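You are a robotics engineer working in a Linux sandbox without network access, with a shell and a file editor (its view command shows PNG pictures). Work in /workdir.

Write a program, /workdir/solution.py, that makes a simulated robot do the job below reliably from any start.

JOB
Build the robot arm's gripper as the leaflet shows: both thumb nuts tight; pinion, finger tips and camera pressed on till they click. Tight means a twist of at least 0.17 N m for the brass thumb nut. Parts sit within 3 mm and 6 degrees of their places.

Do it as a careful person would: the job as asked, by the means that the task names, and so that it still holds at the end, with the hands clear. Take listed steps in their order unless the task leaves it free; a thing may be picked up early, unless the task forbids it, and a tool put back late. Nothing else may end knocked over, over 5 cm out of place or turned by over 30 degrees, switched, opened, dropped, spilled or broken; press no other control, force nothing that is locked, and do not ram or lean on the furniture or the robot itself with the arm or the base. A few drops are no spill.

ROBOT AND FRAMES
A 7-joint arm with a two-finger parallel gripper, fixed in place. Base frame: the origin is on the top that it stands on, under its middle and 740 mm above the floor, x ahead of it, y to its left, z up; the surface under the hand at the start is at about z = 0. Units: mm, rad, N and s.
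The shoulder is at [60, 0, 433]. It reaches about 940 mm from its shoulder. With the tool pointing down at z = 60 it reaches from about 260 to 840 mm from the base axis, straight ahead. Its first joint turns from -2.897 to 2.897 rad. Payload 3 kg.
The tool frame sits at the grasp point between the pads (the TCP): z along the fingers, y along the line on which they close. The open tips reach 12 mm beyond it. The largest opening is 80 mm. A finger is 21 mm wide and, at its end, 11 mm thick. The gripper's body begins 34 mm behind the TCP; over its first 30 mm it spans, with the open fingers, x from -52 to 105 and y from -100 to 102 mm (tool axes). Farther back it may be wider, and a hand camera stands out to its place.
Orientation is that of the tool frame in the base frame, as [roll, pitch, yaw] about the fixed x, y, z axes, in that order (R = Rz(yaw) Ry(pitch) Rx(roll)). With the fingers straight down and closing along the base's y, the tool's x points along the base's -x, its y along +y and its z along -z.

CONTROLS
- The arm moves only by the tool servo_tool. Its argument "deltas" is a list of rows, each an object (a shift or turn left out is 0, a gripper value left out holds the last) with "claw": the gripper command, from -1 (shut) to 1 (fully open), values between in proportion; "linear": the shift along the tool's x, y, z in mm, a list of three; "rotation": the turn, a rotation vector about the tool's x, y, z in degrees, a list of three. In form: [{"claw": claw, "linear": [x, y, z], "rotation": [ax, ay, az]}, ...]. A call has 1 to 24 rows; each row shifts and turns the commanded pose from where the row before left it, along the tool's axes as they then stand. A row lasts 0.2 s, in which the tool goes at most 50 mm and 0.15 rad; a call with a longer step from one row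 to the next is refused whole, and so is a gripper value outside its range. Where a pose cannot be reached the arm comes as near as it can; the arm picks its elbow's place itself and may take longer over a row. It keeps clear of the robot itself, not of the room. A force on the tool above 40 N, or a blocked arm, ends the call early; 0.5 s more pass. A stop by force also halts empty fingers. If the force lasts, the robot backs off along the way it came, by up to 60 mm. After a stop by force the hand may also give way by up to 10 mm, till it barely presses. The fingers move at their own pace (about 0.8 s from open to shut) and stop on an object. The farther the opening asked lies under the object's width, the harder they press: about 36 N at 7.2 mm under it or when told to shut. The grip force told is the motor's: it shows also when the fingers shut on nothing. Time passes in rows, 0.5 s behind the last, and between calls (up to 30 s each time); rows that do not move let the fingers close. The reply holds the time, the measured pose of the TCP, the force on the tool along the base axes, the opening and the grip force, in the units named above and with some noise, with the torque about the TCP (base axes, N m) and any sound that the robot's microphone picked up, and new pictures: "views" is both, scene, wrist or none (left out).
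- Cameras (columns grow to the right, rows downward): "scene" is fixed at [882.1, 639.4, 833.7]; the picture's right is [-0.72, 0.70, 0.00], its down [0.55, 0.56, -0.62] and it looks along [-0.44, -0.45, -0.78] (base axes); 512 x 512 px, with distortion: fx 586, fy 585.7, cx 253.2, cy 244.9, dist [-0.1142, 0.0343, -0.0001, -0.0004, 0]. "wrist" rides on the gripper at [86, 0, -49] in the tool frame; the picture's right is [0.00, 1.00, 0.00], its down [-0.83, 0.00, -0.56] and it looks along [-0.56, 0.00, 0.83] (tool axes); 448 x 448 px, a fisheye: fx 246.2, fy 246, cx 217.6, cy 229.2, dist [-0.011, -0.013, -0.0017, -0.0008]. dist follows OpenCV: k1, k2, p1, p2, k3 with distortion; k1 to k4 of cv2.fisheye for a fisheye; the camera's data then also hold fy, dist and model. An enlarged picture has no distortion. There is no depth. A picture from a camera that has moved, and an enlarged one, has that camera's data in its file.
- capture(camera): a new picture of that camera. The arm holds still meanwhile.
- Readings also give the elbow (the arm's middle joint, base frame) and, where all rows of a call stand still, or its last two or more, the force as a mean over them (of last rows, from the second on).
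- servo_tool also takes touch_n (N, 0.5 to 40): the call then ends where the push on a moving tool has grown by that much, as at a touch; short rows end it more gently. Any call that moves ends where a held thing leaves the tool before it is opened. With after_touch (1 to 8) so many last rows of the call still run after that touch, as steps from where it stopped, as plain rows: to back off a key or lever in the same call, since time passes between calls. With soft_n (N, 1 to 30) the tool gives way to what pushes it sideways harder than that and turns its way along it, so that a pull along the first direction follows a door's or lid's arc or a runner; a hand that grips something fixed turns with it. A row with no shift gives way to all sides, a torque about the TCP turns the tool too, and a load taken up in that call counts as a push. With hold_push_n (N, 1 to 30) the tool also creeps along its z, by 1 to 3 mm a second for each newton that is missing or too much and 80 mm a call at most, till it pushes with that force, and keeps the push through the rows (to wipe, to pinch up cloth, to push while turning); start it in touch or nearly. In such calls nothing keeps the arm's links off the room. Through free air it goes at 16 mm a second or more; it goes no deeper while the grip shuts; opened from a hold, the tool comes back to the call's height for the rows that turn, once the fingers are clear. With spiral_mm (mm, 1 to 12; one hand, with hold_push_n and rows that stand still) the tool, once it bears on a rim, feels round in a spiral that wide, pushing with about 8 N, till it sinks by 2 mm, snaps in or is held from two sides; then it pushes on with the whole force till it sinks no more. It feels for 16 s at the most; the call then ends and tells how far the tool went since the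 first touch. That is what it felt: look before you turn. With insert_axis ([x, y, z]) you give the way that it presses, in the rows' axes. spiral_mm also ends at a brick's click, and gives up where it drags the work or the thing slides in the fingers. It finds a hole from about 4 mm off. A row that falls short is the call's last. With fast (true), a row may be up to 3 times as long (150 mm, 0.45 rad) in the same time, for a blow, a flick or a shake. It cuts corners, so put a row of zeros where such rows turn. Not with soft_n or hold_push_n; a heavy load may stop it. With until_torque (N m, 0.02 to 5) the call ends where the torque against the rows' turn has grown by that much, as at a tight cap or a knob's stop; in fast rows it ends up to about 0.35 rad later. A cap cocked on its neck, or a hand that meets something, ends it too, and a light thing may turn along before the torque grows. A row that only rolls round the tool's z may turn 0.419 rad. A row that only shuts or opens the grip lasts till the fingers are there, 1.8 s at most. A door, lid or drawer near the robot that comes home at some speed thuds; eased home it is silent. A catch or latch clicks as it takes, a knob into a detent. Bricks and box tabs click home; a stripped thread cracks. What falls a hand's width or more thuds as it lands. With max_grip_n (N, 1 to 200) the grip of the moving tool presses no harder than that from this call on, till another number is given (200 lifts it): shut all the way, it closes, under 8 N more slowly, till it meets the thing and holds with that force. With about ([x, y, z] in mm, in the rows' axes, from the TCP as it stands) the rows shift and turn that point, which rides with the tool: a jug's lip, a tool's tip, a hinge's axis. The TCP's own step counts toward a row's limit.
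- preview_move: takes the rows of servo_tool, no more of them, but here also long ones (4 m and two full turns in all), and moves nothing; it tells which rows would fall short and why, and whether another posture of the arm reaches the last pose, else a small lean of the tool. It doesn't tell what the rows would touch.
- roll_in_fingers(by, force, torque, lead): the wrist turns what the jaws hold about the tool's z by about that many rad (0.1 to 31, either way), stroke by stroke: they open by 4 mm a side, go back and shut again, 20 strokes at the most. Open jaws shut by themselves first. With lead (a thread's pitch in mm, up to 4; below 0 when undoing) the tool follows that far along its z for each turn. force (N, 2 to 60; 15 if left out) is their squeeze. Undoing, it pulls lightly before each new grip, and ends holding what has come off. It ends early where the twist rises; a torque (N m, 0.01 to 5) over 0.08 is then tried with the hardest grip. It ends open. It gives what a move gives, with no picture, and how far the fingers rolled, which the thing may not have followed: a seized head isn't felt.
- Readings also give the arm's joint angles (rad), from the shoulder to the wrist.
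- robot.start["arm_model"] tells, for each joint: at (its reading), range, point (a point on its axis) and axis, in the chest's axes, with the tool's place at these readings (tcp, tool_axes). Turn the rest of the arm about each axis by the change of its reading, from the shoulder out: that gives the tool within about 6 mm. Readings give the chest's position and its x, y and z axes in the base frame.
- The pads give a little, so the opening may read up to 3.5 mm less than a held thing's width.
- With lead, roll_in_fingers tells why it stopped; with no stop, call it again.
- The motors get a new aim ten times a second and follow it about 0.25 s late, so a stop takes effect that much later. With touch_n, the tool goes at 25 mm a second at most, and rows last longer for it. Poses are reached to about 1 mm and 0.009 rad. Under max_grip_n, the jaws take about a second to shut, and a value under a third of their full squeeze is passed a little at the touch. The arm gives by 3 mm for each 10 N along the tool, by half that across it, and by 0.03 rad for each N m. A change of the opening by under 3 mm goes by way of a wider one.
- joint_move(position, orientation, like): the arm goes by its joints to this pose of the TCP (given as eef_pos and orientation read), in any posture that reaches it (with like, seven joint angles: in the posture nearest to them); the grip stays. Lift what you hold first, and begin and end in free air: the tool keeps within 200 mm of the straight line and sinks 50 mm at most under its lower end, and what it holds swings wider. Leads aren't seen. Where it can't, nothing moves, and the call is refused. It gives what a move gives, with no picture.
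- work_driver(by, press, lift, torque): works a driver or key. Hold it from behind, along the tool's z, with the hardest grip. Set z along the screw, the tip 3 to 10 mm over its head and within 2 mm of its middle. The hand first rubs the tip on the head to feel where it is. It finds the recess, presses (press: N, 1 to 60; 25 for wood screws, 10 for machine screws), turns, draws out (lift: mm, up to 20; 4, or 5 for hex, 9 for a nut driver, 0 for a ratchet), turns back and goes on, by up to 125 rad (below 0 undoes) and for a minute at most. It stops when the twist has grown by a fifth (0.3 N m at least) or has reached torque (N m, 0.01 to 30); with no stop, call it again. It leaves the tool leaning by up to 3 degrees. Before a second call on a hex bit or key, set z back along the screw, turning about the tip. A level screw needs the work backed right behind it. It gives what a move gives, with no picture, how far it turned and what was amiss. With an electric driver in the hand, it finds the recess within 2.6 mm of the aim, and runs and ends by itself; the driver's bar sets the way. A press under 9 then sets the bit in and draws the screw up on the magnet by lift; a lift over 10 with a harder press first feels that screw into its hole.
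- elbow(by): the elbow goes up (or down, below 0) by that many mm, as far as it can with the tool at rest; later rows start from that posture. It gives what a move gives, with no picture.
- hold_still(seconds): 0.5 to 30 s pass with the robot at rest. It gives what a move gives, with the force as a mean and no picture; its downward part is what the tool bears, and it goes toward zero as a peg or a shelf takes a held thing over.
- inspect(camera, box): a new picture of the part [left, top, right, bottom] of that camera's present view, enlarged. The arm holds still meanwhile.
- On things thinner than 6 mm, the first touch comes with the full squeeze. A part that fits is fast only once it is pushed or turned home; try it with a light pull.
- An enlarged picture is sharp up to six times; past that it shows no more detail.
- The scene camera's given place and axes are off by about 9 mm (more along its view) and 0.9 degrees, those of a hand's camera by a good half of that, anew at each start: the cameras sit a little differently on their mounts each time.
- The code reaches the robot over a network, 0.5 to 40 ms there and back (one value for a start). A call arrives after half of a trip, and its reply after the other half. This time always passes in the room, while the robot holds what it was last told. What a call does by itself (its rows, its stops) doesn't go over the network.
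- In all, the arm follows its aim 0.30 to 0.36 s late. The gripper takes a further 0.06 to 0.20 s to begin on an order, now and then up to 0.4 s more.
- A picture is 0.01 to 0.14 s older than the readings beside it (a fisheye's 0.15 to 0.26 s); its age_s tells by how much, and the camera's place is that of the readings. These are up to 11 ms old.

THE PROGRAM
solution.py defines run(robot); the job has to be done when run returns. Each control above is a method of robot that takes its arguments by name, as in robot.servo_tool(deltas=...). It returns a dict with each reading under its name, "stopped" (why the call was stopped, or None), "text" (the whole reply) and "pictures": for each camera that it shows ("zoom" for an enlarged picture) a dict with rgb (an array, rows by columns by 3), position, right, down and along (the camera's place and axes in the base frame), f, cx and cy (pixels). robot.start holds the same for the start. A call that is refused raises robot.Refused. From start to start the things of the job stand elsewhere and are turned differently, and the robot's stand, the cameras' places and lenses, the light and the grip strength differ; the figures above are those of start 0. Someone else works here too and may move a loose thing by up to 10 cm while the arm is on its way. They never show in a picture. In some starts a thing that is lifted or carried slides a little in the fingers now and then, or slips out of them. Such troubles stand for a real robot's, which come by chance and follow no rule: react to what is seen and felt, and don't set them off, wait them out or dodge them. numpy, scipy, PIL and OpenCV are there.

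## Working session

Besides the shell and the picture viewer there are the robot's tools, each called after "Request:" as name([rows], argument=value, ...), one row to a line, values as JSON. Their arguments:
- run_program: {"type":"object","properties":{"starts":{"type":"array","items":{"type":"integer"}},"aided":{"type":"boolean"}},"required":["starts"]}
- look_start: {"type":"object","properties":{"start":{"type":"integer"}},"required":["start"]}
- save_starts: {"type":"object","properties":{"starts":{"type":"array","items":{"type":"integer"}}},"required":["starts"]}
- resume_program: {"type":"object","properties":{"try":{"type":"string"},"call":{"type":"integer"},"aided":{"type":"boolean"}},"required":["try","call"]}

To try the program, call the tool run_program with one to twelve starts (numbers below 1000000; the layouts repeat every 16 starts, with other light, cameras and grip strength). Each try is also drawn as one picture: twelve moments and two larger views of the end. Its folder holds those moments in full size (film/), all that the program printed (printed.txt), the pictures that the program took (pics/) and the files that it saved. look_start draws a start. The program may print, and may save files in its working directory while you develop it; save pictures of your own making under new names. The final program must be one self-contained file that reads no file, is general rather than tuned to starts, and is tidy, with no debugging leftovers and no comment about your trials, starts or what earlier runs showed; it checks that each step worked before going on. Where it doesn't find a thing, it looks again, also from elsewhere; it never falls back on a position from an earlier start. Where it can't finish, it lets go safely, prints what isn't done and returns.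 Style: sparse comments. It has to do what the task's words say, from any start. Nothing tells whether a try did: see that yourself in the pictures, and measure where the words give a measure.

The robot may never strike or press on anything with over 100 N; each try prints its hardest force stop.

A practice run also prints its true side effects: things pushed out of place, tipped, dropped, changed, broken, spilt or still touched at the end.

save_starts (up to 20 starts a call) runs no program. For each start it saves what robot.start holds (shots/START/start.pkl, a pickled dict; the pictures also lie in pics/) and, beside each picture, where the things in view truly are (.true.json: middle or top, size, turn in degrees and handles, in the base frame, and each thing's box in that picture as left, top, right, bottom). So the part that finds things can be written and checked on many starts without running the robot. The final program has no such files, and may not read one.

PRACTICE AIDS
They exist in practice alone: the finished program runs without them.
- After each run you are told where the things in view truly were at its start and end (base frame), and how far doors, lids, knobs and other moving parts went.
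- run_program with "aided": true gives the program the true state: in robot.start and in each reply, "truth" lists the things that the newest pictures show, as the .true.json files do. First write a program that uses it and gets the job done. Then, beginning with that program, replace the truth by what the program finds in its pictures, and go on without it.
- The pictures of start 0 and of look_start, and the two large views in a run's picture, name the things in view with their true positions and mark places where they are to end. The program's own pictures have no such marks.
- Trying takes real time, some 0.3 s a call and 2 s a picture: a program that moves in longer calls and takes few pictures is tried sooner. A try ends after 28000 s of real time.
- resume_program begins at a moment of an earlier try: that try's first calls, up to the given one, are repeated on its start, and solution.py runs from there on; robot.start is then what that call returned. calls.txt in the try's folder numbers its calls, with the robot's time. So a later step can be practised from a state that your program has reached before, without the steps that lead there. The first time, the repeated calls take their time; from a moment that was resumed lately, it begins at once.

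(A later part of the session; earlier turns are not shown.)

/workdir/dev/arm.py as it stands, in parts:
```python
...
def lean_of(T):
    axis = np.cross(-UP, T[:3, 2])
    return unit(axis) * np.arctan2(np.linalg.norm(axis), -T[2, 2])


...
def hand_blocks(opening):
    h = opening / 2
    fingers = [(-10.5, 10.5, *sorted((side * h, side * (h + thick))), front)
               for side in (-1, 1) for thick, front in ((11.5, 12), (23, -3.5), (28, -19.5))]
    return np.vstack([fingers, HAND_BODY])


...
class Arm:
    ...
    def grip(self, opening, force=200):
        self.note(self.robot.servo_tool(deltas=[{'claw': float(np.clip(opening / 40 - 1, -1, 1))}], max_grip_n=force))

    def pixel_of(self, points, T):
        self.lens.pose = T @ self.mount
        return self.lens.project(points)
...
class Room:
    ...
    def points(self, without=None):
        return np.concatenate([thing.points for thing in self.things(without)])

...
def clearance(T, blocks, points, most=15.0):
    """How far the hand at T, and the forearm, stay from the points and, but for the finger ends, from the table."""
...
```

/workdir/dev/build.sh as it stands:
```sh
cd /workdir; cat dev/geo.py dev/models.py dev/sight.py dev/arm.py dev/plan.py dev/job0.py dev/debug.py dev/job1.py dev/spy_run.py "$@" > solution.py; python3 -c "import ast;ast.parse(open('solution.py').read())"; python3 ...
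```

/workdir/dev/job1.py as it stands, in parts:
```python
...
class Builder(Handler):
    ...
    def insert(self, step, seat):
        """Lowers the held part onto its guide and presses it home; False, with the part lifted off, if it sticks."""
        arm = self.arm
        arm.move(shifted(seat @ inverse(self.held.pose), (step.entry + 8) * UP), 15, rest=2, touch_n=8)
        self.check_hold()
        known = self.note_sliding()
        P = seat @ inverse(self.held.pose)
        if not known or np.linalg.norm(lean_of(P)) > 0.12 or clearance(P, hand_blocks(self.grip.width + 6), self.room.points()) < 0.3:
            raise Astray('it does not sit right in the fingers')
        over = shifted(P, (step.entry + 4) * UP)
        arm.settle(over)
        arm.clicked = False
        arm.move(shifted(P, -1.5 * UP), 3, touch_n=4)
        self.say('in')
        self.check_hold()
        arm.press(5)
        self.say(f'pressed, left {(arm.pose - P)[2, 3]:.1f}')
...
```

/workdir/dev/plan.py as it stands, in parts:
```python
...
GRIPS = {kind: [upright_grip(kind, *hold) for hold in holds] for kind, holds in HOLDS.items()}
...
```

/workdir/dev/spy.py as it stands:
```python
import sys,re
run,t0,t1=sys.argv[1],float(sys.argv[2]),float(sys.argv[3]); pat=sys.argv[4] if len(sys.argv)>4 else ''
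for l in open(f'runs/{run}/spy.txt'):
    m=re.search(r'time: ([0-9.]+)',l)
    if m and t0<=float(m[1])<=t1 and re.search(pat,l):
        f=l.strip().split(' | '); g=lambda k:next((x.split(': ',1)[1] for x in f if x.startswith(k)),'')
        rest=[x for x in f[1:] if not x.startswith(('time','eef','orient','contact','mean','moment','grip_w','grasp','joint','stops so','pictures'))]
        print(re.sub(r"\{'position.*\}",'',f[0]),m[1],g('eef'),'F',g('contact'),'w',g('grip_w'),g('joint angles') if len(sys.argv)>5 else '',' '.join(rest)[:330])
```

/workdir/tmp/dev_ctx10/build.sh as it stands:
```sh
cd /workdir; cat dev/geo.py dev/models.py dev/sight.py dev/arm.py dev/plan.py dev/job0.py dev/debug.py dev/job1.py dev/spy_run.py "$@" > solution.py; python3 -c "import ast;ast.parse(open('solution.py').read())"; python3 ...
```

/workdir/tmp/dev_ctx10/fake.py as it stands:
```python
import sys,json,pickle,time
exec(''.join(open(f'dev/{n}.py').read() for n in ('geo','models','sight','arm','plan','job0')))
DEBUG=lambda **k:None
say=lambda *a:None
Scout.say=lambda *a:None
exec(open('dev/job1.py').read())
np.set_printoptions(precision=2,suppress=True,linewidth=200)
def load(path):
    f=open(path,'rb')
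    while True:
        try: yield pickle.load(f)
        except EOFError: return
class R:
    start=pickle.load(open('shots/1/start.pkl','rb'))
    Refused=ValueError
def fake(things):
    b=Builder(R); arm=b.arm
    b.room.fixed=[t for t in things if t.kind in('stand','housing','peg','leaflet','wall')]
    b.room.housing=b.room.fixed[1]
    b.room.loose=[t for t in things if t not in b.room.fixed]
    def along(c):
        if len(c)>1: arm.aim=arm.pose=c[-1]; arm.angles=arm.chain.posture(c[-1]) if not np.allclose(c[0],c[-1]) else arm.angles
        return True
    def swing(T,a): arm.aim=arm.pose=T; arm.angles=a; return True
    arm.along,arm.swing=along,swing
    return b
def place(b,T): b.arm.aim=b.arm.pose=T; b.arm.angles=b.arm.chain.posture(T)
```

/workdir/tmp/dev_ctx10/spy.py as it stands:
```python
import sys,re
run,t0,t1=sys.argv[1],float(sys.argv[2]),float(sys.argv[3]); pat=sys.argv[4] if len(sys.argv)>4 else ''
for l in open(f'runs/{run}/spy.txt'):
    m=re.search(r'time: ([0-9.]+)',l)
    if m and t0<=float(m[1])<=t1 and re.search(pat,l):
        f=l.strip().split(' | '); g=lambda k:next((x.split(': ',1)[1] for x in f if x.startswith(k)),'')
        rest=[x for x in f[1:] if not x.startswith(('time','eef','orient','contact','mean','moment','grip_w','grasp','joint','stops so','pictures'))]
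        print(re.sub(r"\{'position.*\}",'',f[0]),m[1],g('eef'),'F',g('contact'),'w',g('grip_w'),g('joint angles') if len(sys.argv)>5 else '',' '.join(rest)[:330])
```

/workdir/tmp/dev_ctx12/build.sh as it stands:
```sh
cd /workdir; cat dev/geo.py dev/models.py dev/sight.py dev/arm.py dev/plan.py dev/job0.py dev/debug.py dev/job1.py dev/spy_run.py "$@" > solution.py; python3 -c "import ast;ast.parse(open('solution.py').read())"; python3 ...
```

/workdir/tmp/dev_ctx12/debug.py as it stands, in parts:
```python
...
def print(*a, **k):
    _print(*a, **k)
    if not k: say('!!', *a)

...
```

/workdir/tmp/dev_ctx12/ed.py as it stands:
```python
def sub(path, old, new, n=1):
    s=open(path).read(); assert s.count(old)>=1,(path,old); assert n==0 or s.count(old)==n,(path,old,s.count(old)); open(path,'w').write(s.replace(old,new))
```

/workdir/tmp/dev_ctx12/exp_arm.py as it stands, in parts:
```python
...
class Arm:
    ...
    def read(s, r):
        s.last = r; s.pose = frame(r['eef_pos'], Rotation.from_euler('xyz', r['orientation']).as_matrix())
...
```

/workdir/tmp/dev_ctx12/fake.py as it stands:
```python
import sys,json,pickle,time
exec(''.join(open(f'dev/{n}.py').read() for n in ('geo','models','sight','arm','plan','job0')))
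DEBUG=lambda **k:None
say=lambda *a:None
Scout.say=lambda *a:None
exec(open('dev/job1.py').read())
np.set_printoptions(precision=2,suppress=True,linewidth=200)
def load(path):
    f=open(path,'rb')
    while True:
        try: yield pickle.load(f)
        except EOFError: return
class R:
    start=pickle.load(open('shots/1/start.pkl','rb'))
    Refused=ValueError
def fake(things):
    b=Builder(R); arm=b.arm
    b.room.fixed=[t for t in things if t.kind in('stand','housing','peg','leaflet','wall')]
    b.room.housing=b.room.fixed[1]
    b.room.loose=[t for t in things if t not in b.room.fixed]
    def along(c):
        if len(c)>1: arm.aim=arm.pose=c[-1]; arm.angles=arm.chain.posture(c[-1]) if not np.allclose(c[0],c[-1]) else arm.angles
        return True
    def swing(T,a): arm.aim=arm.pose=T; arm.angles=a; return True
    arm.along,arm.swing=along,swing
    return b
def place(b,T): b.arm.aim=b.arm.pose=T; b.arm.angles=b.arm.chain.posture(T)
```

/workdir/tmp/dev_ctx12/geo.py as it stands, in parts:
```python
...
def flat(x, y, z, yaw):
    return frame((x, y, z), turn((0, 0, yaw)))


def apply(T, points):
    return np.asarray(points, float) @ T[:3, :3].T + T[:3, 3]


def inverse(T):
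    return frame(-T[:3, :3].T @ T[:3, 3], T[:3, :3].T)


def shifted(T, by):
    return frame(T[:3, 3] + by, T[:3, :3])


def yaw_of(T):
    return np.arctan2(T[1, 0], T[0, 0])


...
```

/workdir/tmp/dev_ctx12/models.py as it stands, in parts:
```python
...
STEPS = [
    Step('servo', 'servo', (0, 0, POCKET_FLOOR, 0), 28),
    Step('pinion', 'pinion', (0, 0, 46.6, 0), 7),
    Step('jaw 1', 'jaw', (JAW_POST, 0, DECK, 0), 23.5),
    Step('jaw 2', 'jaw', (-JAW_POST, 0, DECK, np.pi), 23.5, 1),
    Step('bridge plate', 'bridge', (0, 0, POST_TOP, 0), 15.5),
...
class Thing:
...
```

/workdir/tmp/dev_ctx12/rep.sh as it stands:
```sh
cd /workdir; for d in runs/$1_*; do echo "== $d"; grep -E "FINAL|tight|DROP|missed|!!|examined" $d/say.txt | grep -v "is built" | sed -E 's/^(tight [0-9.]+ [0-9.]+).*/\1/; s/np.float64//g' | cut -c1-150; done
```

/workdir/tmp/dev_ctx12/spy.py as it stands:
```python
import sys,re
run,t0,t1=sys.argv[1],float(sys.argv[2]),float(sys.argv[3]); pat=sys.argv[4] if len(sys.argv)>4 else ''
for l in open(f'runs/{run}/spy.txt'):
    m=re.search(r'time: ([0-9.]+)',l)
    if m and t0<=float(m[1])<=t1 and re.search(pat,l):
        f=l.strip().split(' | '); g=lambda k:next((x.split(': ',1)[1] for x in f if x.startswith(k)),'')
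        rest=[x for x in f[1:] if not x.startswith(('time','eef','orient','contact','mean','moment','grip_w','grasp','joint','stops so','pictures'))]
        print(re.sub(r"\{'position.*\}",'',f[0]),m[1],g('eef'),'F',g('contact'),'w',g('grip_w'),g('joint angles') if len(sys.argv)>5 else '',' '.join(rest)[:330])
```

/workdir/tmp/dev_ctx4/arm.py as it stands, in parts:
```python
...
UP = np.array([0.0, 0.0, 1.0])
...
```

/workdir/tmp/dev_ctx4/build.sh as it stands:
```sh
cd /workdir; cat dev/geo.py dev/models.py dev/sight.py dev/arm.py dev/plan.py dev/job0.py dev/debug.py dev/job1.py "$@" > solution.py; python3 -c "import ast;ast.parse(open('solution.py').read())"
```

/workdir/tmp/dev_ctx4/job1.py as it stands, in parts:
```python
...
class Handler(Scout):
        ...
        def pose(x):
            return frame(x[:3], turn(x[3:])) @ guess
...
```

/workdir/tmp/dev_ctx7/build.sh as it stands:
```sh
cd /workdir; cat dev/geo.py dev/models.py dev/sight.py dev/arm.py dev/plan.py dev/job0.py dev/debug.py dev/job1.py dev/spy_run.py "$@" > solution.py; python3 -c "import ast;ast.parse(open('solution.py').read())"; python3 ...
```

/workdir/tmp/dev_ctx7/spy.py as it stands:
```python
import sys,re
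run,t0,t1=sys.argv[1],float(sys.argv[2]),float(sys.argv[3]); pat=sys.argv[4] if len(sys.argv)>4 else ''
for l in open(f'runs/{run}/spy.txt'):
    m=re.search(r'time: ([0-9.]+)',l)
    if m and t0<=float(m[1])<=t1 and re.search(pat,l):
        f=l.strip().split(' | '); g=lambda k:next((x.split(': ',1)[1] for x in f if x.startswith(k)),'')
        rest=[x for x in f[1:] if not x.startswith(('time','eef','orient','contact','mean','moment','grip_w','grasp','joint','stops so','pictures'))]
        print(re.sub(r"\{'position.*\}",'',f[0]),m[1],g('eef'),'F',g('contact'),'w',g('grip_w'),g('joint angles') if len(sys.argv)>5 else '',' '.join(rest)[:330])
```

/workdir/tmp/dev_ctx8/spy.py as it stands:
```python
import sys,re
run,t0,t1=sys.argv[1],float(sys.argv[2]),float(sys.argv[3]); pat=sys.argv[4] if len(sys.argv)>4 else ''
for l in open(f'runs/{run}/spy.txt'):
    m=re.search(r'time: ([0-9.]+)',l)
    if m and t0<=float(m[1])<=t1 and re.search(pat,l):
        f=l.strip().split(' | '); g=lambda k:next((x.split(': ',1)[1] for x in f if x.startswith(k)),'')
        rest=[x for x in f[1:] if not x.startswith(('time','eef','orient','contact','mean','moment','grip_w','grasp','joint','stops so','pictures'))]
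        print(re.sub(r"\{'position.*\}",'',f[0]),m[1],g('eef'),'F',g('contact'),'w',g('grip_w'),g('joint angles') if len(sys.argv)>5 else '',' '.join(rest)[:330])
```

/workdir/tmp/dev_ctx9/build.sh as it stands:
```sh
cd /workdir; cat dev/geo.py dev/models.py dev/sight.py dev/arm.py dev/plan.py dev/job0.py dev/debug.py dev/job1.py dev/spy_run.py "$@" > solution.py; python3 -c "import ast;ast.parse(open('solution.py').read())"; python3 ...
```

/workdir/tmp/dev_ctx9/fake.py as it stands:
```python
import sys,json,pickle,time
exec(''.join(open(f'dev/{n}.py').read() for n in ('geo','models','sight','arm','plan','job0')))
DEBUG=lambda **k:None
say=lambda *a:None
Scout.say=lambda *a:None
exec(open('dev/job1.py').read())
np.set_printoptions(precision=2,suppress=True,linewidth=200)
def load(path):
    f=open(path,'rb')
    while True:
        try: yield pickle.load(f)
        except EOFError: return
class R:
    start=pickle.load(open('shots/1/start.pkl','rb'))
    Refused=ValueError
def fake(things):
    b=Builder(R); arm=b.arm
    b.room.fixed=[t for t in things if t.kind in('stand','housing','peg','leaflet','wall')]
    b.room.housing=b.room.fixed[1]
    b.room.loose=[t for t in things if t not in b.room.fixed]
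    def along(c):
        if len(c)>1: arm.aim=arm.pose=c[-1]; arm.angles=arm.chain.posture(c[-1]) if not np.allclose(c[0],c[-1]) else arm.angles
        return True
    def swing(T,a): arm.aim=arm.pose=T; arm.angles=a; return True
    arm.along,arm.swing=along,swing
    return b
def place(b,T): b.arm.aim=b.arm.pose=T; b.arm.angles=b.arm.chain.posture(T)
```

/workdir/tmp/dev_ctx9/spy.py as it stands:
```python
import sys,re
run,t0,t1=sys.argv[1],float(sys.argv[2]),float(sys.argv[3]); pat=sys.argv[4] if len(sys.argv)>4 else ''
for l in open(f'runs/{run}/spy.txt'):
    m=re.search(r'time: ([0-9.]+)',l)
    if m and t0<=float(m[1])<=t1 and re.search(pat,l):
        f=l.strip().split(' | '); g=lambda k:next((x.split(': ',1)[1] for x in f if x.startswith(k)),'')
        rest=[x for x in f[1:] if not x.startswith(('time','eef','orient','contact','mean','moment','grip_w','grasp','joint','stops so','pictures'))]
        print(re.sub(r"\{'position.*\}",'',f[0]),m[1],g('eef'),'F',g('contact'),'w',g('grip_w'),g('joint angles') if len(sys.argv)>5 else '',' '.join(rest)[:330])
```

```bash
cd /workdir; sed 's/np.float64//g' runs/064_start393/say.txt | sed -n '/== bridge/,/== thumb nut 1/p' | cut -c1-170; python3 dev/spy.py 064_start393 292 310 . | cut -c1-400; cat > tmp/cs.py <<'EOF'
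exec(open('dev/fake.py').read())
H=flat(500,190,0,0); things=[Thing('housing',H),Thing('peg',H)]+[Thing(s.kind,H@s.seat) for s in STEPS[:9]]
seat=H@STEPS[9].seat
for g in GRIPS['camera']:
    P=seat@g.pose; B=hand_blocks(g.width+6); best=[]
    for t in things:
        x,y,z=apply(inverse(P),t.points).T
        cs=[np.sqrt((np.maximum([np.abs(x-(x0+x1)/2)-(x1-x0)/2,np.abs(y-(y0+y1)/2)-(y1-y0)/2,z-fr],0)**2).sum(0).min()) for x0,x1,y0,y1,fr in B]
        best.append((round(float(min(cs)),1),t.kind,int(np.argmin(cs))))
    print(round(P[2,3],1),round(np.degrees(yaw_of(P))),sorted(best)[:3])
EOF
python3 tmp/cs.py
```

```text
== bridge plate 270.6
located bridge [375.  219.1] 107 0.83 0.84
close [ 0.2 -0.4] -0.001 0.97
down 286.1 [-124.8   78.3   18.6] F [-0.3 -0.2  0.7] w 42.0
held [-0.4  0.  -0.7] [-0.3 -0.  -0. ] 0.99 w 26.7 28.0 ('true', array([-0.4,  0.4,  0. ]), 0)
slide [-0.  0. -0.] [ 0. -0.  0.] 0.0 1.0 0.92 ('true', array([ 0.2, -0. ,  0.2]), 0) 
in 300.8 [-0.4  0.1 77.4] F [-0.3 -0.2  0.4] w 26.7 stopped in row 8: the force on the tool changed by
pressed, left -0.5 302.7 [ 0.1  0.1 77.3] F [-0.4 -0.2  4.2] w 26.7
seated [0.4 0.7] 0.004 0.65 [(array([-0.1,  0. , 67.3]), -180.0, 0)]
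== thumb nut 1 307.9
226 joint_move  rows=0 294.2 [499.7, 139.3, 135.2] F [0.2, 0.1, -0.2] w 26.7  
227 servo_tool {} rows=1 295.1 [499.4, 139.8, 123.5] F [0.6, 0.8, 0.2] w 26.7  
228 servo_tool {'touch_n': 8} rows=4 297.0 [499.8, 140.0, 100.5] F [0.3, -0.4, -0.8] w 26.7  
230 servo_tool {} rows=3 298.4 [499.6, 140.3, 97.4] F [0.5, 0.3, 0.0] w 26.7  
231 servo_tool {'touch_n': 4} rows=8 300.8 [499.7, 140.1, 77.1] F [-0.3, -0.2, 0.4] w 26.7  stopped in row 8: the force on the tool changed by as much as was asked; the commanded pose now lies on the row's line, as far along as the tool got
232 servo_tool {'hold_push_n': 5} rows=6 302.7 [500.2, 140.1, 77.0] F [0.3, -2.0, 3.2] w 26.7  
233 servo_tool {} rows=2 303.7 [500.0, 140.4, 76.9] F [-0.1, -0.6, 5.2] w 26.7  
234 servo_tool {} rows=1 304.6 [499.8, 140.4, 76.8] F [1.0, 0.2, 0.3] w 26.7  
235 servo_tool {'max_grip_n': 200} rows=1 305.5 [498.8, 140.2, 75.7] F [0.6, -0.3, -0.2] w 40.1  stopped in row 1: the force on the tool passed its limit at 40 N (the readings are from after the stop); the commanded pose is now the measured one
236 servo_tool {} rows=4 306.9 [499.8, 141.0, 135.8] F [0.1, -0.9, -0.2] w 40.1  
237 hold_still {'seconds': 0.5} rows=0 307.9 [499.7, 141.0, 135.8] F [-0.5, 0.4, -0.5] w 40.1  
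239 joint_move  rows=0 309.4 [508.5, 32.6, 182.6] F [-1.2, 1.0, 0.4] w 40.1  
56.8 0 [(0.0, 'jaw', 3), (0.0, 'tip', 5), (4.3, 'housing', 3)]
56.8 90 [(0.0, 'bridge', 1), (0.0, 'nut', 2), (0.0, 'tip', 7)]
56.8 180 [(0.0, 'jaw', 0), (0.0, 'tip', 2), (4.3, 'housing', 0)]
56.8 -90 [(0.0, 'bridge', 4), (0.0, 'nut', 5), (3.0, 'tip', 6)]
61.3 0 [(0.0, 'jaw', 3), (0.0, 'tip', 5), (8.7, 'peg', 0)]
61.3 90 [(0.0, 'tip', 8), (1.3, 'bridge', 1), (2.9, 'nut', 1)]
61.3 180 [(0.0, 'jaw', 0), (0.0, 'tip', 2), (8.7, 'peg', 3)]
61.3 -90 [(1.3, 'bridge', 4), (2.9, 'nut', 4), (3.0, 'tip', 6)]
```

```bash
cd /workdir; for s in 384 385 386 387 388 389; do t=$(sed -n '/== bridge/,/== thumb nut 1/p' runs/064_start$s/say.txt | grep "^pressed" | tail -1 | awk '{print $4}'); python3 dev/spy.py 064_start$s $(python3 -c "print($t+1.5,$t+4)") max_grip | cut -c1-140; done; grep -h "passed its limit" runs/0[456]*/spy.txt | cut -c1-130 | head -20
```

```text
287 servo_tool {'max_grip_n': 200} rows=1 411.4 [499.5, 190.1, 77.2] F [-0.5, -0.3, 0.7] w 33.7  
212 servo_tool {'max_grip_n': 200} rows=1 275.0 [450.1, 189.8, 77.8] F [0.9, -0.6, 0.4] w 33.9  
222 servo_tool {'max_grip_n': 200} rows=1 291.3 [452.7, 254.7, 80.8] F [0.5, 0.2, -0.3] w 33.8  
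262 servo_tool {'max_grip_n': 200} rows=1 344.2 [418.3, -290.8, 77.1] F [0.0, -0.5, 0.2] w 33.6  
236 servo_tool {'max_grip_n': 200} rows=1 305.6 [498.9, 190.5, 76.2] F [0.2, -0.4, 0.1] w 33.8  
229 servo_tool {'max_grip_n': 200} rows=1 313.0 [450.9, 140.0, 77.3] F [-0.1, -0.6, -0.4] w 33.8  
499 servo_tool {'touch_n': 3} rows=9 | time: 716.7 | eef_pos: [523.7, 425.0, 14.0] | orientation: [-3.142, 0.208, -2.946] | contac
871 servo_tool {'touch_n': 3} rows=9 | time: 1224.5 | eef_pos: [524.9, 426.4, 13.7] | orientation: [3.14, 0.178, -2.941] | contact
1061 servo_tool {'touch_n': 3} rows=9 | time: 1483.7 | eef_pos: [524.3, 424.8, 14.0] | orientation: [-3.14, 0.197, -2.944] | conta
350 servo_tool {'max_grip_n': 200} rows=1 | time: 640.2 | eef_pos: [500.8, 190.5, 75.8] | orientation: [-3.14, -0.003, -0.005] | c
337 servo_tool {} rows=3 | time: 470.8 | eef_pos: [454.8, 137.9, 79.1] | orientation: [-3.128, 0.003, 2.557] | contact_force: [0.0
385 servo_tool {} rows=3 | time: 533.7 | eef_pos: [450.6, 140.4, 80.8] | orientation: [3.129, -0.056, -0.586] | contact_force: [0.
437 servo_tool {} rows=3 | time: 600.3 | eef_pos: [452.7, 140.5, 80.3] | orientation: [-3.14, -0.005, 2.555] | contact_force: [-0.
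448 servo_tool {} rows=3 | time: 614.0 | eef_pos: [451.3, 141.2, 81.7] | orientation: [-3.135, 0.11, 2.562] | contact_force: [0.5,
451 servo_tool {'touch_n': 4} rows=4 | time: 617.4 | eef_pos: [451.5, 141.2, 81.1] | orientation: [-3.131, 0.11, 2.559] | contact_
461 servo_tool {} rows=3 | time: 629.8 | eef_pos: [451.5, 141.2, 81.3] | orientation: [-3.131, 0.113, 2.552] | contact_force: [0.0
464 servo_tool {'touch_n': 4} rows=3 | time: 633.2 | eef_pos: [451.6, 140.8, 81.2] | orientation: [-3.126, 0.11, 2.555] | contact_
508 servo_tool {} rows=3 | time: 691.7 | eef_pos: [451.0, 140.9, 81.1] | orientation: [3.131, -0.075, -0.586] | contact_force: [-0
560 servo_tool {} rows=3 | time: 759.0 | eef_pos: [452.4, 140.0, 78.9] | orientation: [-3.141, -0.005, 2.552] | contact_force: [0.
611 servo_tool {'touch_n': 4} rows=6 | time: 824.9 | eef_pos: [454.7, 139.0, 75.7] | orientation: [-3.133, -0.011, -0.587] | conta
621 servo_tool {} rows=3 | time: 837.6 | eef_pos: [454.5, 139.4, 75.5] | orientation: [-3.134, -0.049, -0.586] | contact_force: [1
634 servo_tool {} rows=3 | time: 853.5 | eef_pos: [455.2, 139.3, 75.0] | orientation: [-3.135, -0.051, -0.585] | contact_force: [1
683 servo_tool {} rows=3 | time: 918.3 | eef_pos: [450.8, 139.6, 76.7] | orientation: [-3.131, -0.003, 2.559] | contact_force: [0.
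730 servo_tool {} rows=3 | time: 978.1 | eef_pos: [453.6, 139.1, 76.0] | orientation: [-3.134, -0.007, -0.581] | contact_force: [1
741 servo_tool {} rows=3 | time: 991.7 | eef_pos: [454.5, 139.3, 75.1] | orientation: [-3.138, -0.042, -0.59] | contact_force: [0.
755 servo_tool {} rows=3 | time: 1008.6 | eef_pos: [454.9, 139.4, 75.0] | orientation: [-3.133, -0.04, -0.59] | contact_force: [0.
```

```bash
cd /workdir; grep -c "passed its limit" runs/0[456]*/spy.txt | grep -v ":0"; grep -H "max_grip_n.*passed its limit" runs/0[3456]*/spy.txt | sed 's/| orientation.*grip_width/w/; s/| grasp.*stops so far//' | cut -c1-200; python3 dev/spy.py 064_start393 303 306 . j | cut -c1-200; grep "^234 \|^235 " runs/064_start393/spy.txt | grep -o "mean force: [^|]*\|grasp_force: [^|]*\|heard[^|]*"
```

```text
runs/042_start39/spy.txt:3
runs/042_start46/spy.txt:1
runs/050_start101/spy.txt:20
runs/050_start102/spy.txt:21
runs/050_start107/spy.txt:1
runs/064_start393/spy.txt:1
runs/042_start46/spy.txt:350 servo_tool {'max_grip_n': 200} rows=1 | time: 640.2 | eef_pos: [500.8, 190.5, 75.8] w: 39.1 : 1, the hardest at 40 N | stopped in row 1: the force on the tool passed its l
runs/064_start393/spy.txt:235 servo_tool {'max_grip_n': 200} rows=1 | time: 305.5 | eef_pos: [498.8, 140.2, 75.7] w: 40.1 : 1, the hardest at 40 N | stopped in row 1: the force on the tool passed its 
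233 servo_tool {} rows=2 303.7 [500.0, 140.4, 76.9] F [-0.1, -0.6, 5.2] w 26.7 [0.326, 0.574, -0.009, 2.436, 0.04, 0.126, 0.274] 
234 servo_tool {} rows=1 304.6 [499.8, 140.4, 76.8] F [1.0, 0.2, 0.3] w 26.7 [0.326, 0.574, -0.01, 2.436, 0.04, 0.126, 0.276] 
235 servo_tool {'max_grip_n': 200} rows=1 305.5 [498.8, 140.2, 75.7] F [0.6, -0.3, -0.2] w 40.1 [0.328, 0.578, -0.01, 2.436, 0.042, 0.126, 0.278] stopped in row 1: the force on the tool passed its lim
grasp_force: 38.6 
mean force: [-1.99, -0.37, 6.83] 
grasp_force: 0.1 
```

```bash
cd /workdir; cat > tmp/e.py <<'EOF'
import sys; sys.path.insert(0,'dev')
from ed import sub
sub('dev/arm.py', """max_grip_n=force))
""", """max_grip_n=force))
        if 'commanded pose' in self.reply['text']:
            self.aim = self.pose.copy()
""")
sub('dev/job1.py', """        if not known or np.linalg.norm(lean_of(P)) > 0.12 or clearance(P, hand_blocks(self.grip.width + 6), self.room.points()) < 0.3:
""", """        space = clearance(shifted(P, 1.5 * UP), hand_blocks(self.grip.width + 6), self.room.points())
        if not known or np.linalg.norm(lean_of(P)) > 0.12 or space < 0.3:
""")
EOF
python3 tmp/e.py; grep -h "max_grip_n.*commanded pose" runs/0[456]*/spy.txt | grep -o "stopped in[^|]*" | sed 's/[0-9]\+/N/g' | sort | uniq -c; sed 's/np.float64//g' runs/064_start387/say.txt | grep "^tight\|^stroke\|FINAL\|seated" | cut -c1-200 | tail -32
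```

```text
      2 stopped in row N: the force on the tool passed its limit at N N (the readings are from after the stop); the commanded pose is now the measured one
     12 stopped in row N: the held thing left the tool; the commanded pose is now the measured one
seated [ 0.8 -0.1] -0.006 0.78 [(array([-9.3,  0.3, 30.2]), 135.0, 0)]
seated [-0.5  0.2] -0.002 0.99 [(array([-0.1, -0.4, 52.2]), 157.0, 0)]
seated [ 0.3 -0.3] 0.003 0.98 [(array([ 2. , 11.7, 63.2]), -45.0, 0)]
seated [-0.2  0.1] -0.023 0.74 [(array([ -2.9, -11.7,  63.2]), 135.0, 0)]
seated [ 0.5 -0.4] -0.001 0.63 [(array([ 0.6,  0.4, 67.2]), 135.0, 0)]
stroke 0.04 389.3 [-0.  45.7 83.5] F [-0.6 -0.2 -0.3] w 24.3
stroke 0.01 407.2 [-0.  46.  82.8] F [-0.4 -0.1 -0.4] w 24.1
stroke 0.04 425.1 [ 0.1 46.2 81.8] F [-1.1 -0.2 -1.1] w 24.1
stroke 0.01 443.1 [-0.1 46.2 80.8] F [0.4 1.1 0.1] w 24.3
stroke 0.02 461.0 [-0.  46.4 80. ] F [-0.3  0.8  0.2] w 24.1
stroke -0.07 479.0 [ 0.  45.6 79.4] F [-0.4  0.1 -1.2] w 23.9
stroke -0.02 496.7 [ 0.  46.2 79. ] F [-0.5 -0.3 -0.2] w 23.9
stroke 0.04 514.4 [ 0.  45.9 77.8] F [0.4 0.1 0. ] w 23.8
stroke 0.02 532.4 [-0.  45.8 77.9] F [-0.2 -0.6 -0.4] w 23.9
tight 0.250 30.6 [0.26, 0.21, 0.28] 545.0 [ 0.4 46.1 77.7] F [-0.7  0.5 -0.6] w 23.4
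seated [0.1 0. ] 0.036 0.9 [(array([-0.1, 46.3, 71.2]), -134.0, 0)]
stroke 0.01 597.3 [  0.1 -45.8  84.5] F [-0.6 -0.3  2.5] w 23.9
stroke -0.01 615.9 [  0.1 -46.2  83.5] F [-0.8  0.2  3.5] w 24.3
stroke 0.00 633.8 [  0.2 -46.1  82. ] F [-0.8  0.2  0.7] w 24.3
stroke -0.02 651.7 [  0.2 -46.1  81.2] F [ 0.6  0.2 -0.2] w 24.4
stroke 0.03 669.7 [  0.4 -45.6  80.6] F [ 1.6 -0.2 -0.2] w 23.8
stroke -0.02 687.8 [  0.1 -46.2  79.6] F [-0.6 -0.2 -0.7] w 23.9
stroke -0.01 706.0 [  0.2 -45.7  79.2] F [ 0.9 -0.8 -0.2] w 24.3
stroke -0.02 723.8 [  0.1 -46.3  78.6] F [ 0.5  0.9 -0.2] w 24.6
tight 0.003 31.3 [-0.06, 0.0, 0.01, -0.03, 0.01, -0.04, -0.03, 0.02, -0.01, 0.0] 743.0 [  0.1 -46.2  78.3] F [1.7 1.  0.6] w 23.5
stroke 0.03 752.3 [  0.2 -46.1  78.4] F [ 0.2 -0.3  0.5] w 24.0
tight 0.300 31.5 [0.17, 0.09, 0.25, 0.27, 0.38] 766.9 [ -0.1 -46.1  78.7] F [0.4 0.9 0.7] w 23.3
seated [ 0.  -0.2] -0.021 0.9 [(array([ -0. , -45.6,  71.2]), 51.0, 0)]
seated [ 0.2 -0.4] 0.005 1.0 [(array([38.8,  0.4, 90.2]), -45.0, 0)]
seated [-1.4  0.7] 0.002 0.79 [(array([-39.7,  -0.4,  90.2]), -45.0, 0)]
seated [-0.7 -0.4] -0.003 0.84 [(array([50.1, 48.5, 48.2]), 45.0, 0)]
FINAL ser 0.4/0/0 pin 0.6/0/0 jaw 0.6/0/0 jaw 1.8/0/0 bri 0.8/0/0 nut 0.8/0/0 nut 0.8/0/0 tip 0.9/0/0 tip 1.7/0/0 cam 0.7/0/0
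```

```bash
cd /workdir; sh dev/build.sh
```

```text
(no output)
```

Request:
run_program(starts=[396,397,398,399,400,401,402,403,404,405,406,407], aided=true)

```text
start 396: the program ran to its end; ended at 868 s after 527 calls; force stops 0; side effects: none; picture: runs/065_start396/film.png
truly, at the start (base frame, mm): black gripper servo middle [640.0, 121.0, 23.0], turned -155.0 degrees; blue toothed jaw middle [747.0, 57.0, 29.0], turned 104.0 degrees; blue toothed jaw middle [758.0, 261.0, 29.0], turned -56.0 degrees; grey bridge plate middle [153.0, 122.0, 8.0], turned -85.0 degrees; orange pinion middle [579.0, 278.0, 6.0], turned 165.0 degrees; red finger tip middle [370.0, 154.0, 12.0], turned 142.0 degrees; red finger tip middle [432.0, 42.0, 12.0], turned -172.0 degrees; brass thumb nut middle [332.0, 201.0, 7.0], turned -17.0 degrees; brass thumb nut middle [347.0, 45.0, 7.0], turned -63.0 degrees; green camera middle [380.0, 237.0, 14.0], turned -140.0 degrees; leaflet middle [515.0, -139.0, 133.0], turned -179.0 degrees
truly, at the end (base frame, mm): black gripper servo middle [490.0, 140.0, 30.0], turned -180.0 degrees; blue toothed jaw middle [503.0, 151.0, 63.0], turned 1.0 degrees; blue toothed jaw middle [497.0, 129.0, 63.0], turned -180.0 degrees; grey bridge plate middle [501.0, 139.0, 67.0], turned 0.0 degrees; red finger tip middle [462.0, 140.0, 90.0], turned 180.0 degrees; red finger tip middle [538.0, 140.0, 90.0], turned -180.0 degrees; brass thumb nut middle [500.0, 186.0, 71.0], turned -49.0 degrees; brass thumb nut middle [500.0, 94.0, 71.0], turned 44.0 degrees; green camera middle [550.0, 188.0, 48.0], turned -180.0 degrees; leaflet middle [515.0, -139.0, 133.0], turned -179.0 degrees
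The gripper is built.

start 397: the program ran to its end; ended at 931 s after 558 calls; force stops 0; side effects: none; picture: runs/065_start397/film.png
truly, at the start (base frame, mm): black gripper servo middle [477.0, -414.0, 23.0], turned 38.0 degrees; blue toothed jaw middle [220.0, -247.0, 29.0], turned -174.0 degrees; blue toothed jaw middle [252.0, -40.0, 29.0], turned 70.0 degrees; grey bridge plate middle [668.0, -409.0, 8.0], turned 19.0 degrees; orange pinion middle [286.0, -112.0, 6.0], turned -63.0 degrees; red finger tip middle [352.0, -377.0, 12.0], turned -16.0 degrees; red finger tip middle [477.0, -485.0, 12.0], turned -82.0 degrees; brass thumb nut middle [416.0, -161.0, 7.0], turned 143.0 degrees; brass thumb nut middle [666.0, -516.0, 7.0], turned 144.0 degrees; green camera middle [530.0, -281.0, 14.0], turned -156.0 degrees
truly, at the end (base frame, mm): black gripper servo middle [403.0, -318.0, 30.0], turned -45.0 degrees; blue toothed jaw middle [406.0, -305.0, 63.0], turned -45.0 degrees; blue toothed jaw middle [386.0, -317.0, 63.0], turned 135.0 degrees; grey bridge plate middle [396.0, -312.0, 67.0], turned -45.0 degrees; red finger tip middle [369.0, -284.0, 90.0], turned -45.0 degrees; red finger tip middle [423.0, -338.0, 90.0], turned -45.0 degrees; brass thumb nut middle [363.0, -344.0, 71.0], turned -19.0 degrees; brass thumb nut middle [428.0, -279.0, 71.0], turned -72.0 degrees; green camera middle [327.0, -310.0, 48.0], turned 45.0 degrees; leaflet middle [557.0, -65.0, 133.0], turned -50.0 degrees
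The gripper is built.

start 398: the program ran to its end; ended at 863 s after 502 calls; force stops 0; side effects: none; picture: runs/065_start398/film.png
truly, at the start (base frame, mm): black gripper servo middle [636.0, 317.0, 23.0], turned -13.0 degrees; blue toothed jaw middle [735.0, 84.0, 29.0], turned -24.0 degrees; blue toothed jaw middle [467.0, 290.0, 29.0], turned -26.0 degrees; grey bridge plate middle [158.0, 179.0, 8.0], turned -145.0 degrees; orange pinion middle [753.0, 214.0, 6.0], turned 113.0 degrees; red finger tip middle [251.0, 347.0, 12.0], turned 43.0 degrees; red finger tip middle [228.0, 270.0, 12.0], turned 170.0 degrees; brass thumb nut middle [379.0, 90.0, 7.0], turned 125.0 degrees; brass thumb nut middle [316.0, 280.0, 7.0], turned 146.0 degrees; green camera middle [313.0, 164.0, 14.0], turned 159.0 degrees; leaflet middle [563.0, -111.0, 133.0], turned 174.0 degrees
truly, at the end (base frame, mm): black gripper servo middle [490.0, 190.0, 30.0], turned -179.0 degrees; blue toothed jaw middle [499.0, 178.0, 63.0], turned -180.0 degrees; blue toothed jaw middle [502.0, 202.0, 63.0], turned 0.0 degrees; grey bridge plate middle [501.0, 190.0, 67.0], turned 180.0 degrees; red finger tip middle [537.0, 190.0, 90.0], turned -1.0 degrees; red finger tip middle [463.0, 190.0, 90.0], turned -180.0 degrees; brass thumb nut middle [500.0, 236.0, 71.0], turned -159.0 degrees; brass thumb nut middle [500.0, 144.0, 71.0], turned 127.0 degrees; green camera middle [550.0, 238.0, 48.0], turned -180.0 degrees; leaflet middle [563.0, -111.0, 133.0], turned 174.0 degrees
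The gripper is built.

start 399: the program ran to its end; ended at 1014 s after 603 calls; force stops 0; side effects: none; picture: runs/065_start399/film.png
truly, at the start (base frame, mm): black gripper servo middle [100.0, 371.0, 23.0], turned 63.0 degrees; blue toothed jaw middle [402.0, 749.0, 29.0], turned 179.0 degrees; blue toothed jaw middle [536.0, 661.0, 29.0], turned -165.0 degrees; grey bridge plate middle [221.0, 303.0, 8.0], turned -83.0 degrees; orange pinion middle [307.0, 581.0, 6.0], turned 71.0 degrees; red finger tip middle [337.0, 399.0, 12.0], turned 131.0 degrees; red finger tip middle [261.0, 131.0, 12.0], turned -31.0 degrees; brass thumb nut middle [-48.0, 295.0, 7.0], turned 63.0 degrees; brass thumb nut middle [29.0, 337.0, 7.0], turned -124.0 degrees; green camera middle [123.0, 267.0, 14.0], turned -8.0 degrees; leaflet middle [529.0, 298.0, 133.0], turned -144.0 degrees
truly, at the end (base frame, mm): black gripper servo middle [247.0, 445.0, 30.0], turned -134.0 degrees; blue toothed jaw middle [248.0, 463.0, 63.0], turned 45.0 degrees; blue toothed jaw middle [260.0, 443.0, 63.0], turned -135.0 degrees; grey bridge plate middle [254.0, 452.0, 67.0], turned -135.0 degrees; red finger tip middle [281.0, 480.0, 90.0], turned -135.0 degrees; red finger tip middle [227.0, 426.0, 90.0], turned 45.0 degrees; brass thumb nut middle [287.0, 420.0, 71.0], turned -12.0 degrees; brass thumb nut middle [222.0, 485.0, 71.0], turned 21.0 degrees; green camera middle [256.0, 522.0, 48.0], turned -45.0 degrees; leaflet middle [529.0, 298.0, 133.0], turned -144.0 degrees
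The gripper is built.

start 400: the program ran to its end; ended at 923 s after 553 calls; force stops 0; side effects: none; picture: runs/065_start400/film.png
truly, at the start (base frame, mm): black gripper servo middle [559.0, 328.0, 23.0], turned 78.0 degrees; blue toothed jaw middle [782.0, 256.0, 29.0], turned 73.0 degrees; blue toothed jaw middle [328.0, 145.0, 29.0], turned 17.0 degrees; grey bridge plate middle [145.0, 198.0, 8.0], turned -3.0 degrees; orange pinion middle [502.0, 74.0, 6.0], turned -92.0 degrees; red finger tip middle [355.0, 291.0, 12.0], turned -165.0 degrees; red finger tip middle [402.0, 183.0, 12.0], turned 26.0 degrees; brass thumb nut middle [579.0, 264.0, 7.0], turned -120.0 degrees; brass thumb nut middle [372.0, 337.0, 7.0], turned 147.0 degrees; green camera middle [438.0, 314.0, 14.0], turned -22.0 degrees; leaflet middle [388.0, -107.0, 133.0], turned 180.0 degrees
truly, at the end (base frame, mm): black gripper servo middle [490.0, 190.0, 30.0], turned -180.0 degrees; blue toothed jaw middle [498.0, 179.0, 63.0], turned -180.0 degrees; blue toothed jaw middle [503.0, 201.0, 63.0], turned 1.0 degrees; grey bridge plate middle [500.0, 189.0, 67.0], turned 0.0 degrees; red finger tip middle [539.0, 190.0, 90.0], turned -180.0 degrees; red finger tip middle [463.0, 190.0, 90.0], turned 0.0 degrees; brass thumb nut middle [500.0, 144.0, 71.0], turned 15.0 degrees; brass thumb nut middle [500.0, 236.0, 71.0], turned -71.0 degrees; green camera middle [550.0, 238.0, 48.0], turned -90.0 degrees; leaflet middle [388.0, -107.0, 133.0], turned 180.0 degrees
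Servo: the servo slipped out of the fingers.
Bridge plate: the bridge slipped out of the fingers.
The gripper is built.

start 401: the program ran to its end; ended at 859 s after 512 calls; force stops 0; side effects: none; picture: runs/065_start401/film.png
truly, at the start (base frame, mm): black gripper servo middle [629.0, 198.0, 23.0], turned -66.0 degrees; blue toothed jaw middle [624.0, 276.0, 29.0], turned -165.0 degrees; blue toothed jaw middle [525.0, 61.0, 29.0], turned 50.0 degrees; grey bridge plate middle [372.0, 101.0, 8.0], turned 71.0 degrees; orange pinion middle [322.0, 245.0, 6.0], turned -60.0 degrees; red finger tip middle [235.0, 109.0, 12.0], turned 112.0 degrees; red finger tip middle [340.0, 344.0, 12.0], turned -149.0 degrees; brass thumb nut middle [544.0, 228.0, 8.0], turned 107.0 degrees; brass thumb nut middle [399.0, 275.0, 7.0], turned -107.0 degrees; green camera middle [250.0, 218.0, 14.0], turned 18.0 degrees
truly, at the end (base frame, mm): black gripper servo middle [440.0, 190.0, 30.0], turned -179.0 degrees; blue toothed jaw middle [448.0, 179.0, 63.0], turned 180.0 degrees; blue toothed jaw middle [452.0, 202.0, 63.0], turned 0.0 degrees; grey bridge plate middle [450.0, 190.0, 67.0], turned 0.0 degrees; red finger tip middle [412.0, 191.0, 90.0], turned 0.0 degrees; red finger tip middle [488.0, 190.0, 90.0], turned -180.0 degrees; brass thumb nut middle [450.0, 144.0, 71.0], turned 69.0 degrees; brass thumb nut middle [450.0, 236.0, 71.0], turned 129.0 degrees; green camera middle [500.0, 238.0, 48.0], turned -90.0 degrees; leaflet middle [434.0, -116.0, 133.0], turned 177.0 degrees
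Jaw 1: the jaw is not where it was seen.
The gripper is built.

start 402: the program ran to its end; ended at 800 s after 487 calls; force stops 0; side effects: none; picture: runs/065_start402/film.png
truly, at the start (base frame, mm): black gripper servo middle [275.0, 6.0, 23.0], turned -16.0 degrees; blue toothed jaw middle [424.0, 48.0, 29.0], turned -73.0 degrees; blue toothed jaw middle [501.0, 116.0, 29.0], turned -42.0 degrees; grey bridge plate middle [548.0, 506.0, 8.0], turned 74.0 degrees; orange pinion middle [561.0, 226.0, 6.0], turned 172.0 degrees; red finger tip middle [552.0, 155.0, 12.0], turned 26.0 degrees; red finger tip middle [649.0, 411.0, 12.0], turned 97.0 degrees; brass thumb nut middle [625.0, 272.0, 7.0], turned -178.0 degrees; brass thumb nut middle [310.0, 318.0, 7.0], turned -21.0 degrees; green camera middle [581.0, 291.0, 14.0], turned -131.0 degrees
truly, at the end (base frame, mm): black gripper servo middle [460.0, 262.0, 30.0], turned 45.0 degrees; blue toothed jaw middle [446.0, 265.0, 63.0], turned 45.0 degrees; blue toothed jaw middle [460.0, 245.0, 63.0], turned -135.0 degrees; grey bridge plate middle [453.0, 255.0, 67.0], turned 45.0 degrees; red finger tip middle [427.0, 228.0, 90.0], turned 45.0 degrees; red finger tip middle [480.0, 282.0, 90.0], turned 45.0 degrees; brass thumb nut middle [485.0, 222.0, 71.0], turned -48.0 degrees; brass thumb nut middle [420.0, 287.0, 71.0], turned 19.0 degrees; green camera middle [451.0, 185.0, 48.0], turned 135.0 degrees; leaflet middle [223.0, 470.0, 133.0], turned 41.0 degrees
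Thumb nut 1: the nut is not where it was seen.
The gripper is built.

start 403: the program ran to its end; ended at 169 s after 134 calls; force stops 0; side effects: gr servo on the floor; picture: runs/065_start403/film.png
truly, at the start (base frame, mm): black gripper servo middle [493.0, -200.0, 23.0], turned -26.0 degrees; blue toothed jaw middle [673.0, -553.0, 29.0], turned 127.0 degrees; blue toothed jaw middle [476.0, -452.0, 29.0], turned 86.0 degrees; grey bridge plate middle [237.0, -139.0, 8.0], turned 120.0 degrees; orange pinion middle [645.0, -401.0, 6.0], turned -179.0 degrees; red finger tip middle [497.0, -366.0, 12.0], turned 46.0 degrees; red finger tip middle [255.0, 31.0, 12.0], turned -39.0 degrees; brass thumb nut middle [395.0, -184.0, 8.0], turned 153.0 degrees; brass thumb nut middle [327.0, -143.0, 7.0], turned 84.0 degrees; green camera middle [435.0, -74.0, 14.0], turned -35.0 degrees; leaflet middle [214.0, -469.0, 133.0], turned 132.0 degrees
truly, at the end (base frame, mm): black gripper servo middle [969.0, 173.0, -730.0], turned 2.0 degrees; blue toothed jaw middle [673.0, -553.0, 29.0], turned 127.0 degrees; blue toothed jaw middle [476.0, -452.0, 29.0], turned 86.0 degrees; grey bridge plate middle [237.0, -139.0, 8.0], turned 120.0 degrees; orange pinion middle [645.0, -401.0, 6.0], turned -179.0 degrees; red finger tip middle [497.0, -366.0, 12.0], turned 46.0 degrees; red finger tip middle [255.0, 31.0, 12.0], turned -39.0 degrees; brass thumb nut middle [395.0, -184.0, 8.0], turned 153.0 degrees; brass thumb nut middle [327.0, -143.0, 7.0], turned 84.0 degrees; green camera middle [435.0, -74.0, 14.0], turned -35.0 degrees; leaflet middle [214.0, -469.0, 133.0], turned 132.0 degrees
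Servo: the servo slipped out of the fingers.
Stopped: no loose servo was found.
Not fitted: servo, pinion, jaw 1, jaw 2, bridge plate, thumb nut 1, thumb nut 2, finger tip 1, finger tip 2, camera.

start 404: the program ran to its end; ended at 830 s after 484 calls; force stops 0; side effects: none; picture: runs/065_start404/film.png
truly, at the start (base frame, mm): black gripper servo middle [561.0, 79.0, 23.0], turned 151.0 degrees; blue toothed jaw middle [683.0, 189.0, 29.0], turned -125.0 degrees; blue toothed jaw middle [818.0, 237.0, 29.0], turned 128.0 degrees; grey bridge plate middle [374.0, 180.0, 8.0], turned -155.0 degrees; orange pinion middle [651.0, 279.0, 6.0], turned 168.0 degrees; red finger tip middle [535.0, 258.0, 12.0], turned -105.0 degrees; red finger tip middle [382.0, 54.0, 12.0], turned 173.0 degrees; brass thumb nut middle [450.0, 330.0, 7.0], turned 128.0 degrees; brass thumb nut middle [217.0, 261.0, 7.0], turned -107.0 degrees; green camera middle [342.0, 287.0, 14.0], turned 76.0 degrees; leaflet middle [585.0, -87.0, 133.0], turned -178.0 degrees
truly, at the end (base frame, mm): black gripper servo middle [491.0, 190.0, 30.0], turned -180.0 degrees; blue toothed jaw middle [503.0, 201.0, 63.0], turned 0.0 degrees; blue toothed jaw middle [499.0, 178.0, 63.0], turned 180.0 degrees; grey bridge plate middle [500.0, 190.0, 67.0], turned -180.0 degrees; red finger tip middle [539.0, 190.0, 90.0], turned 180.0 degrees; red finger tip middle [463.0, 190.0, 90.0], turned 0.0 degrees; brass thumb nut middle [500.0, 236.0, 71.0], turned -29.0 degrees; brass thumb nut middle [500.0, 144.0, 71.0], turned -122.0 degrees; green camera middle [550.0, 238.0, 48.0], turned 90.0 degrees; leaflet middle [585.0, -87.0, 133.0], turned -178.0 degrees
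The gripper is built.

start 405: the program ran to its end; ended at 979 s after 587 calls; force stops 0; side effects: none; picture: runs/065_start405/film.png
truly, at the start (base frame, mm): black gripper servo middle [480.0, 297.0, 23.0], turned -89.0 degrees; blue toothed jaw middle [381.0, 258.0, 29.0], turned 139.0 degrees; blue toothed jaw middle [564.0, 278.0, 29.0], turned 14.0 degrees; grey bridge plate middle [144.0, 135.0, 8.0], turned -63.0 degrees; orange pinion middle [628.0, 133.0, 6.0], turned 75.0 degrees; red finger tip middle [237.0, 263.0, 12.0], turned 4.0 degrees; red finger tip middle [454.0, 212.0, 12.0], turned -34.0 degrees; brass thumb nut middle [329.0, 181.0, 7.0], turned 13.0 degrees; brass thumb nut middle [283.0, 241.0, 7.0], turned 122.0 degrees; green camera middle [288.0, -53.0, 14.0], turned 113.0 degrees
truly, at the end (base frame, mm): black gripper servo middle [440.0, 140.0, 30.0], turned 180.0 degrees; blue toothed jaw middle [453.0, 152.0, 63.0], turned 0.0 degrees; blue toothed jaw middle [448.0, 129.0, 63.0], turned -180.0 degrees; grey bridge plate middle [450.0, 141.0, 67.0], turned 0.0 degrees; red finger tip middle [412.0, 140.0, 90.0], turned 0.0 degrees; red finger tip middle [489.0, 140.0, 90.0], turned 0.0 degrees; brass thumb nut middle [450.0, 94.0, 71.0], turned 160.0 degrees; brass thumb nut middle [450.0, 186.0, 71.0], turned -79.0 degrees; green camera middle [500.0, 188.0, 48.0], turned -90.0 degrees; leaflet middle [544.0, -160.0, 133.0], turned -173.0 degrees
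Servo: the servo slipped out of the fingers.
Bridge plate: the fingers did not close on the bridge.
The gripper is built.

start 406: the program ran to its end; ended at 908 s after 538 calls; force stops 0; side effects: none; picture: runs/065_start406/film.png
truly, at the start (base frame, mm): black gripper servo middle [253.0, -129.0, 23.0], turned -5.0 degrees; blue toothed jaw middle [442.0, -215.0, 29.0], turned 173.0 degrees; blue toothed jaw middle [548.0, -218.0, 29.0], turned 0.0 degrees; grey bridge plate middle [618.0, -75.0, 8.0], turned 34.0 degrees; orange pinion middle [312.0, -194.0, 6.0], turned -170.0 degrees; red finger tip middle [599.0, -165.0, 12.0], turned 135.0 degrees; red finger tip middle [811.0, -152.0, 12.0], turned -55.0 degrees; brass thumb nut middle [682.0, -184.0, 7.0], turned -40.0 degrees; brass thumb nut middle [495.0, -271.0, 7.0], turned -92.0 degrees; green camera middle [648.0, -277.0, 14.0], turned -105.0 degrees; leaflet middle [476.0, 129.0, 133.0], turned -1.0 degrees
truly, at the end (base frame, mm): black gripper servo middle [510.0, -140.0, 30.0], turned 0.0 degrees; blue toothed jaw middle [498.0, -151.0, 63.0], turned -180.0 degrees; blue toothed jaw middle [502.0, -129.0, 63.0], turned 0.0 degrees; grey bridge plate middle [500.0, -140.0, 67.0], turned 0.0 degrees; red finger tip middle [463.0, -140.0, 90.0], turned -180.0 degrees; red finger tip middle [538.0, -140.0, 90.0], turned 0.0 degrees; brass thumb nut middle [500.0, -94.0, 71.0], turned -24.0 degrees; brass thumb nut middle [500.0, -186.0, 71.0], turned -40.0 degrees; green camera middle [450.0, -188.0, 48.0], turned -180.0 degrees; leaflet middle [476.0, 129.0, 133.0], turned -1.0 degrees
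The gripper is built.

start 407: the program ran to its end; ended at 1013 s after 592 calls; force stops 0; side effects: none; picture: runs/065_start407/film.png
truly, at the start (base frame, mm): black gripper servo middle [422.0, 164.0, 23.0], turned 65.0 degrees; blue toothed jaw middle [470.0, 246.0, 29.0], turned -49.0 degrees; blue toothed jaw middle [659.0, 449.0, 29.0], turned 25.0 degrees; grey bridge plate middle [108.0, 169.0, 8.0], turned -6.0 degrees; orange pinion middle [505.0, 504.0, 6.0], turned 14.0 degrees; red finger tip middle [225.0, 111.0, 12.0], turned -78.0 degrees; red finger tip middle [343.0, 32.0, 12.0], turned -142.0 degrees; brass thumb nut middle [227.0, 270.0, 7.0], turned -46.0 degrees; brass thumb nut middle [310.0, 397.0, 7.0], turned -28.0 degrees; green camera middle [240.0, 223.0, 14.0], turned 86.0 degrees
truly, at the end (base frame, mm): black gripper servo middle [389.0, 304.0, 30.0], turned -136.0 degrees; blue toothed jaw middle [390.0, 321.0, 63.0], turned 45.0 degrees; blue toothed jaw middle [402.0, 301.0, 63.0], turned -135.0 degrees; grey bridge plate middle [395.0, 312.0, 67.0], turned 45.0 degrees; red finger tip middle [369.0, 284.0, 90.0], turned -135.0 degrees; red finger tip middle [423.0, 338.0, 90.0], turned -135.0 degrees; brass thumb nut middle [363.0, 344.0, 71.0], turned 82.0 degrees; brass thumb nut middle [429.0, 279.0, 71.0], turned -165.0 degrees; green camera middle [397.0, 380.0, 48.0], turned 45.0 degrees; leaflet middle [594.0, 68.0, 133.0], turned -135.0 degrees
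Jaw 2: the jaw slipped out of the fingers.
Thumb nut 2: the nut slipped out of the fingers.
The gripper is built.
```

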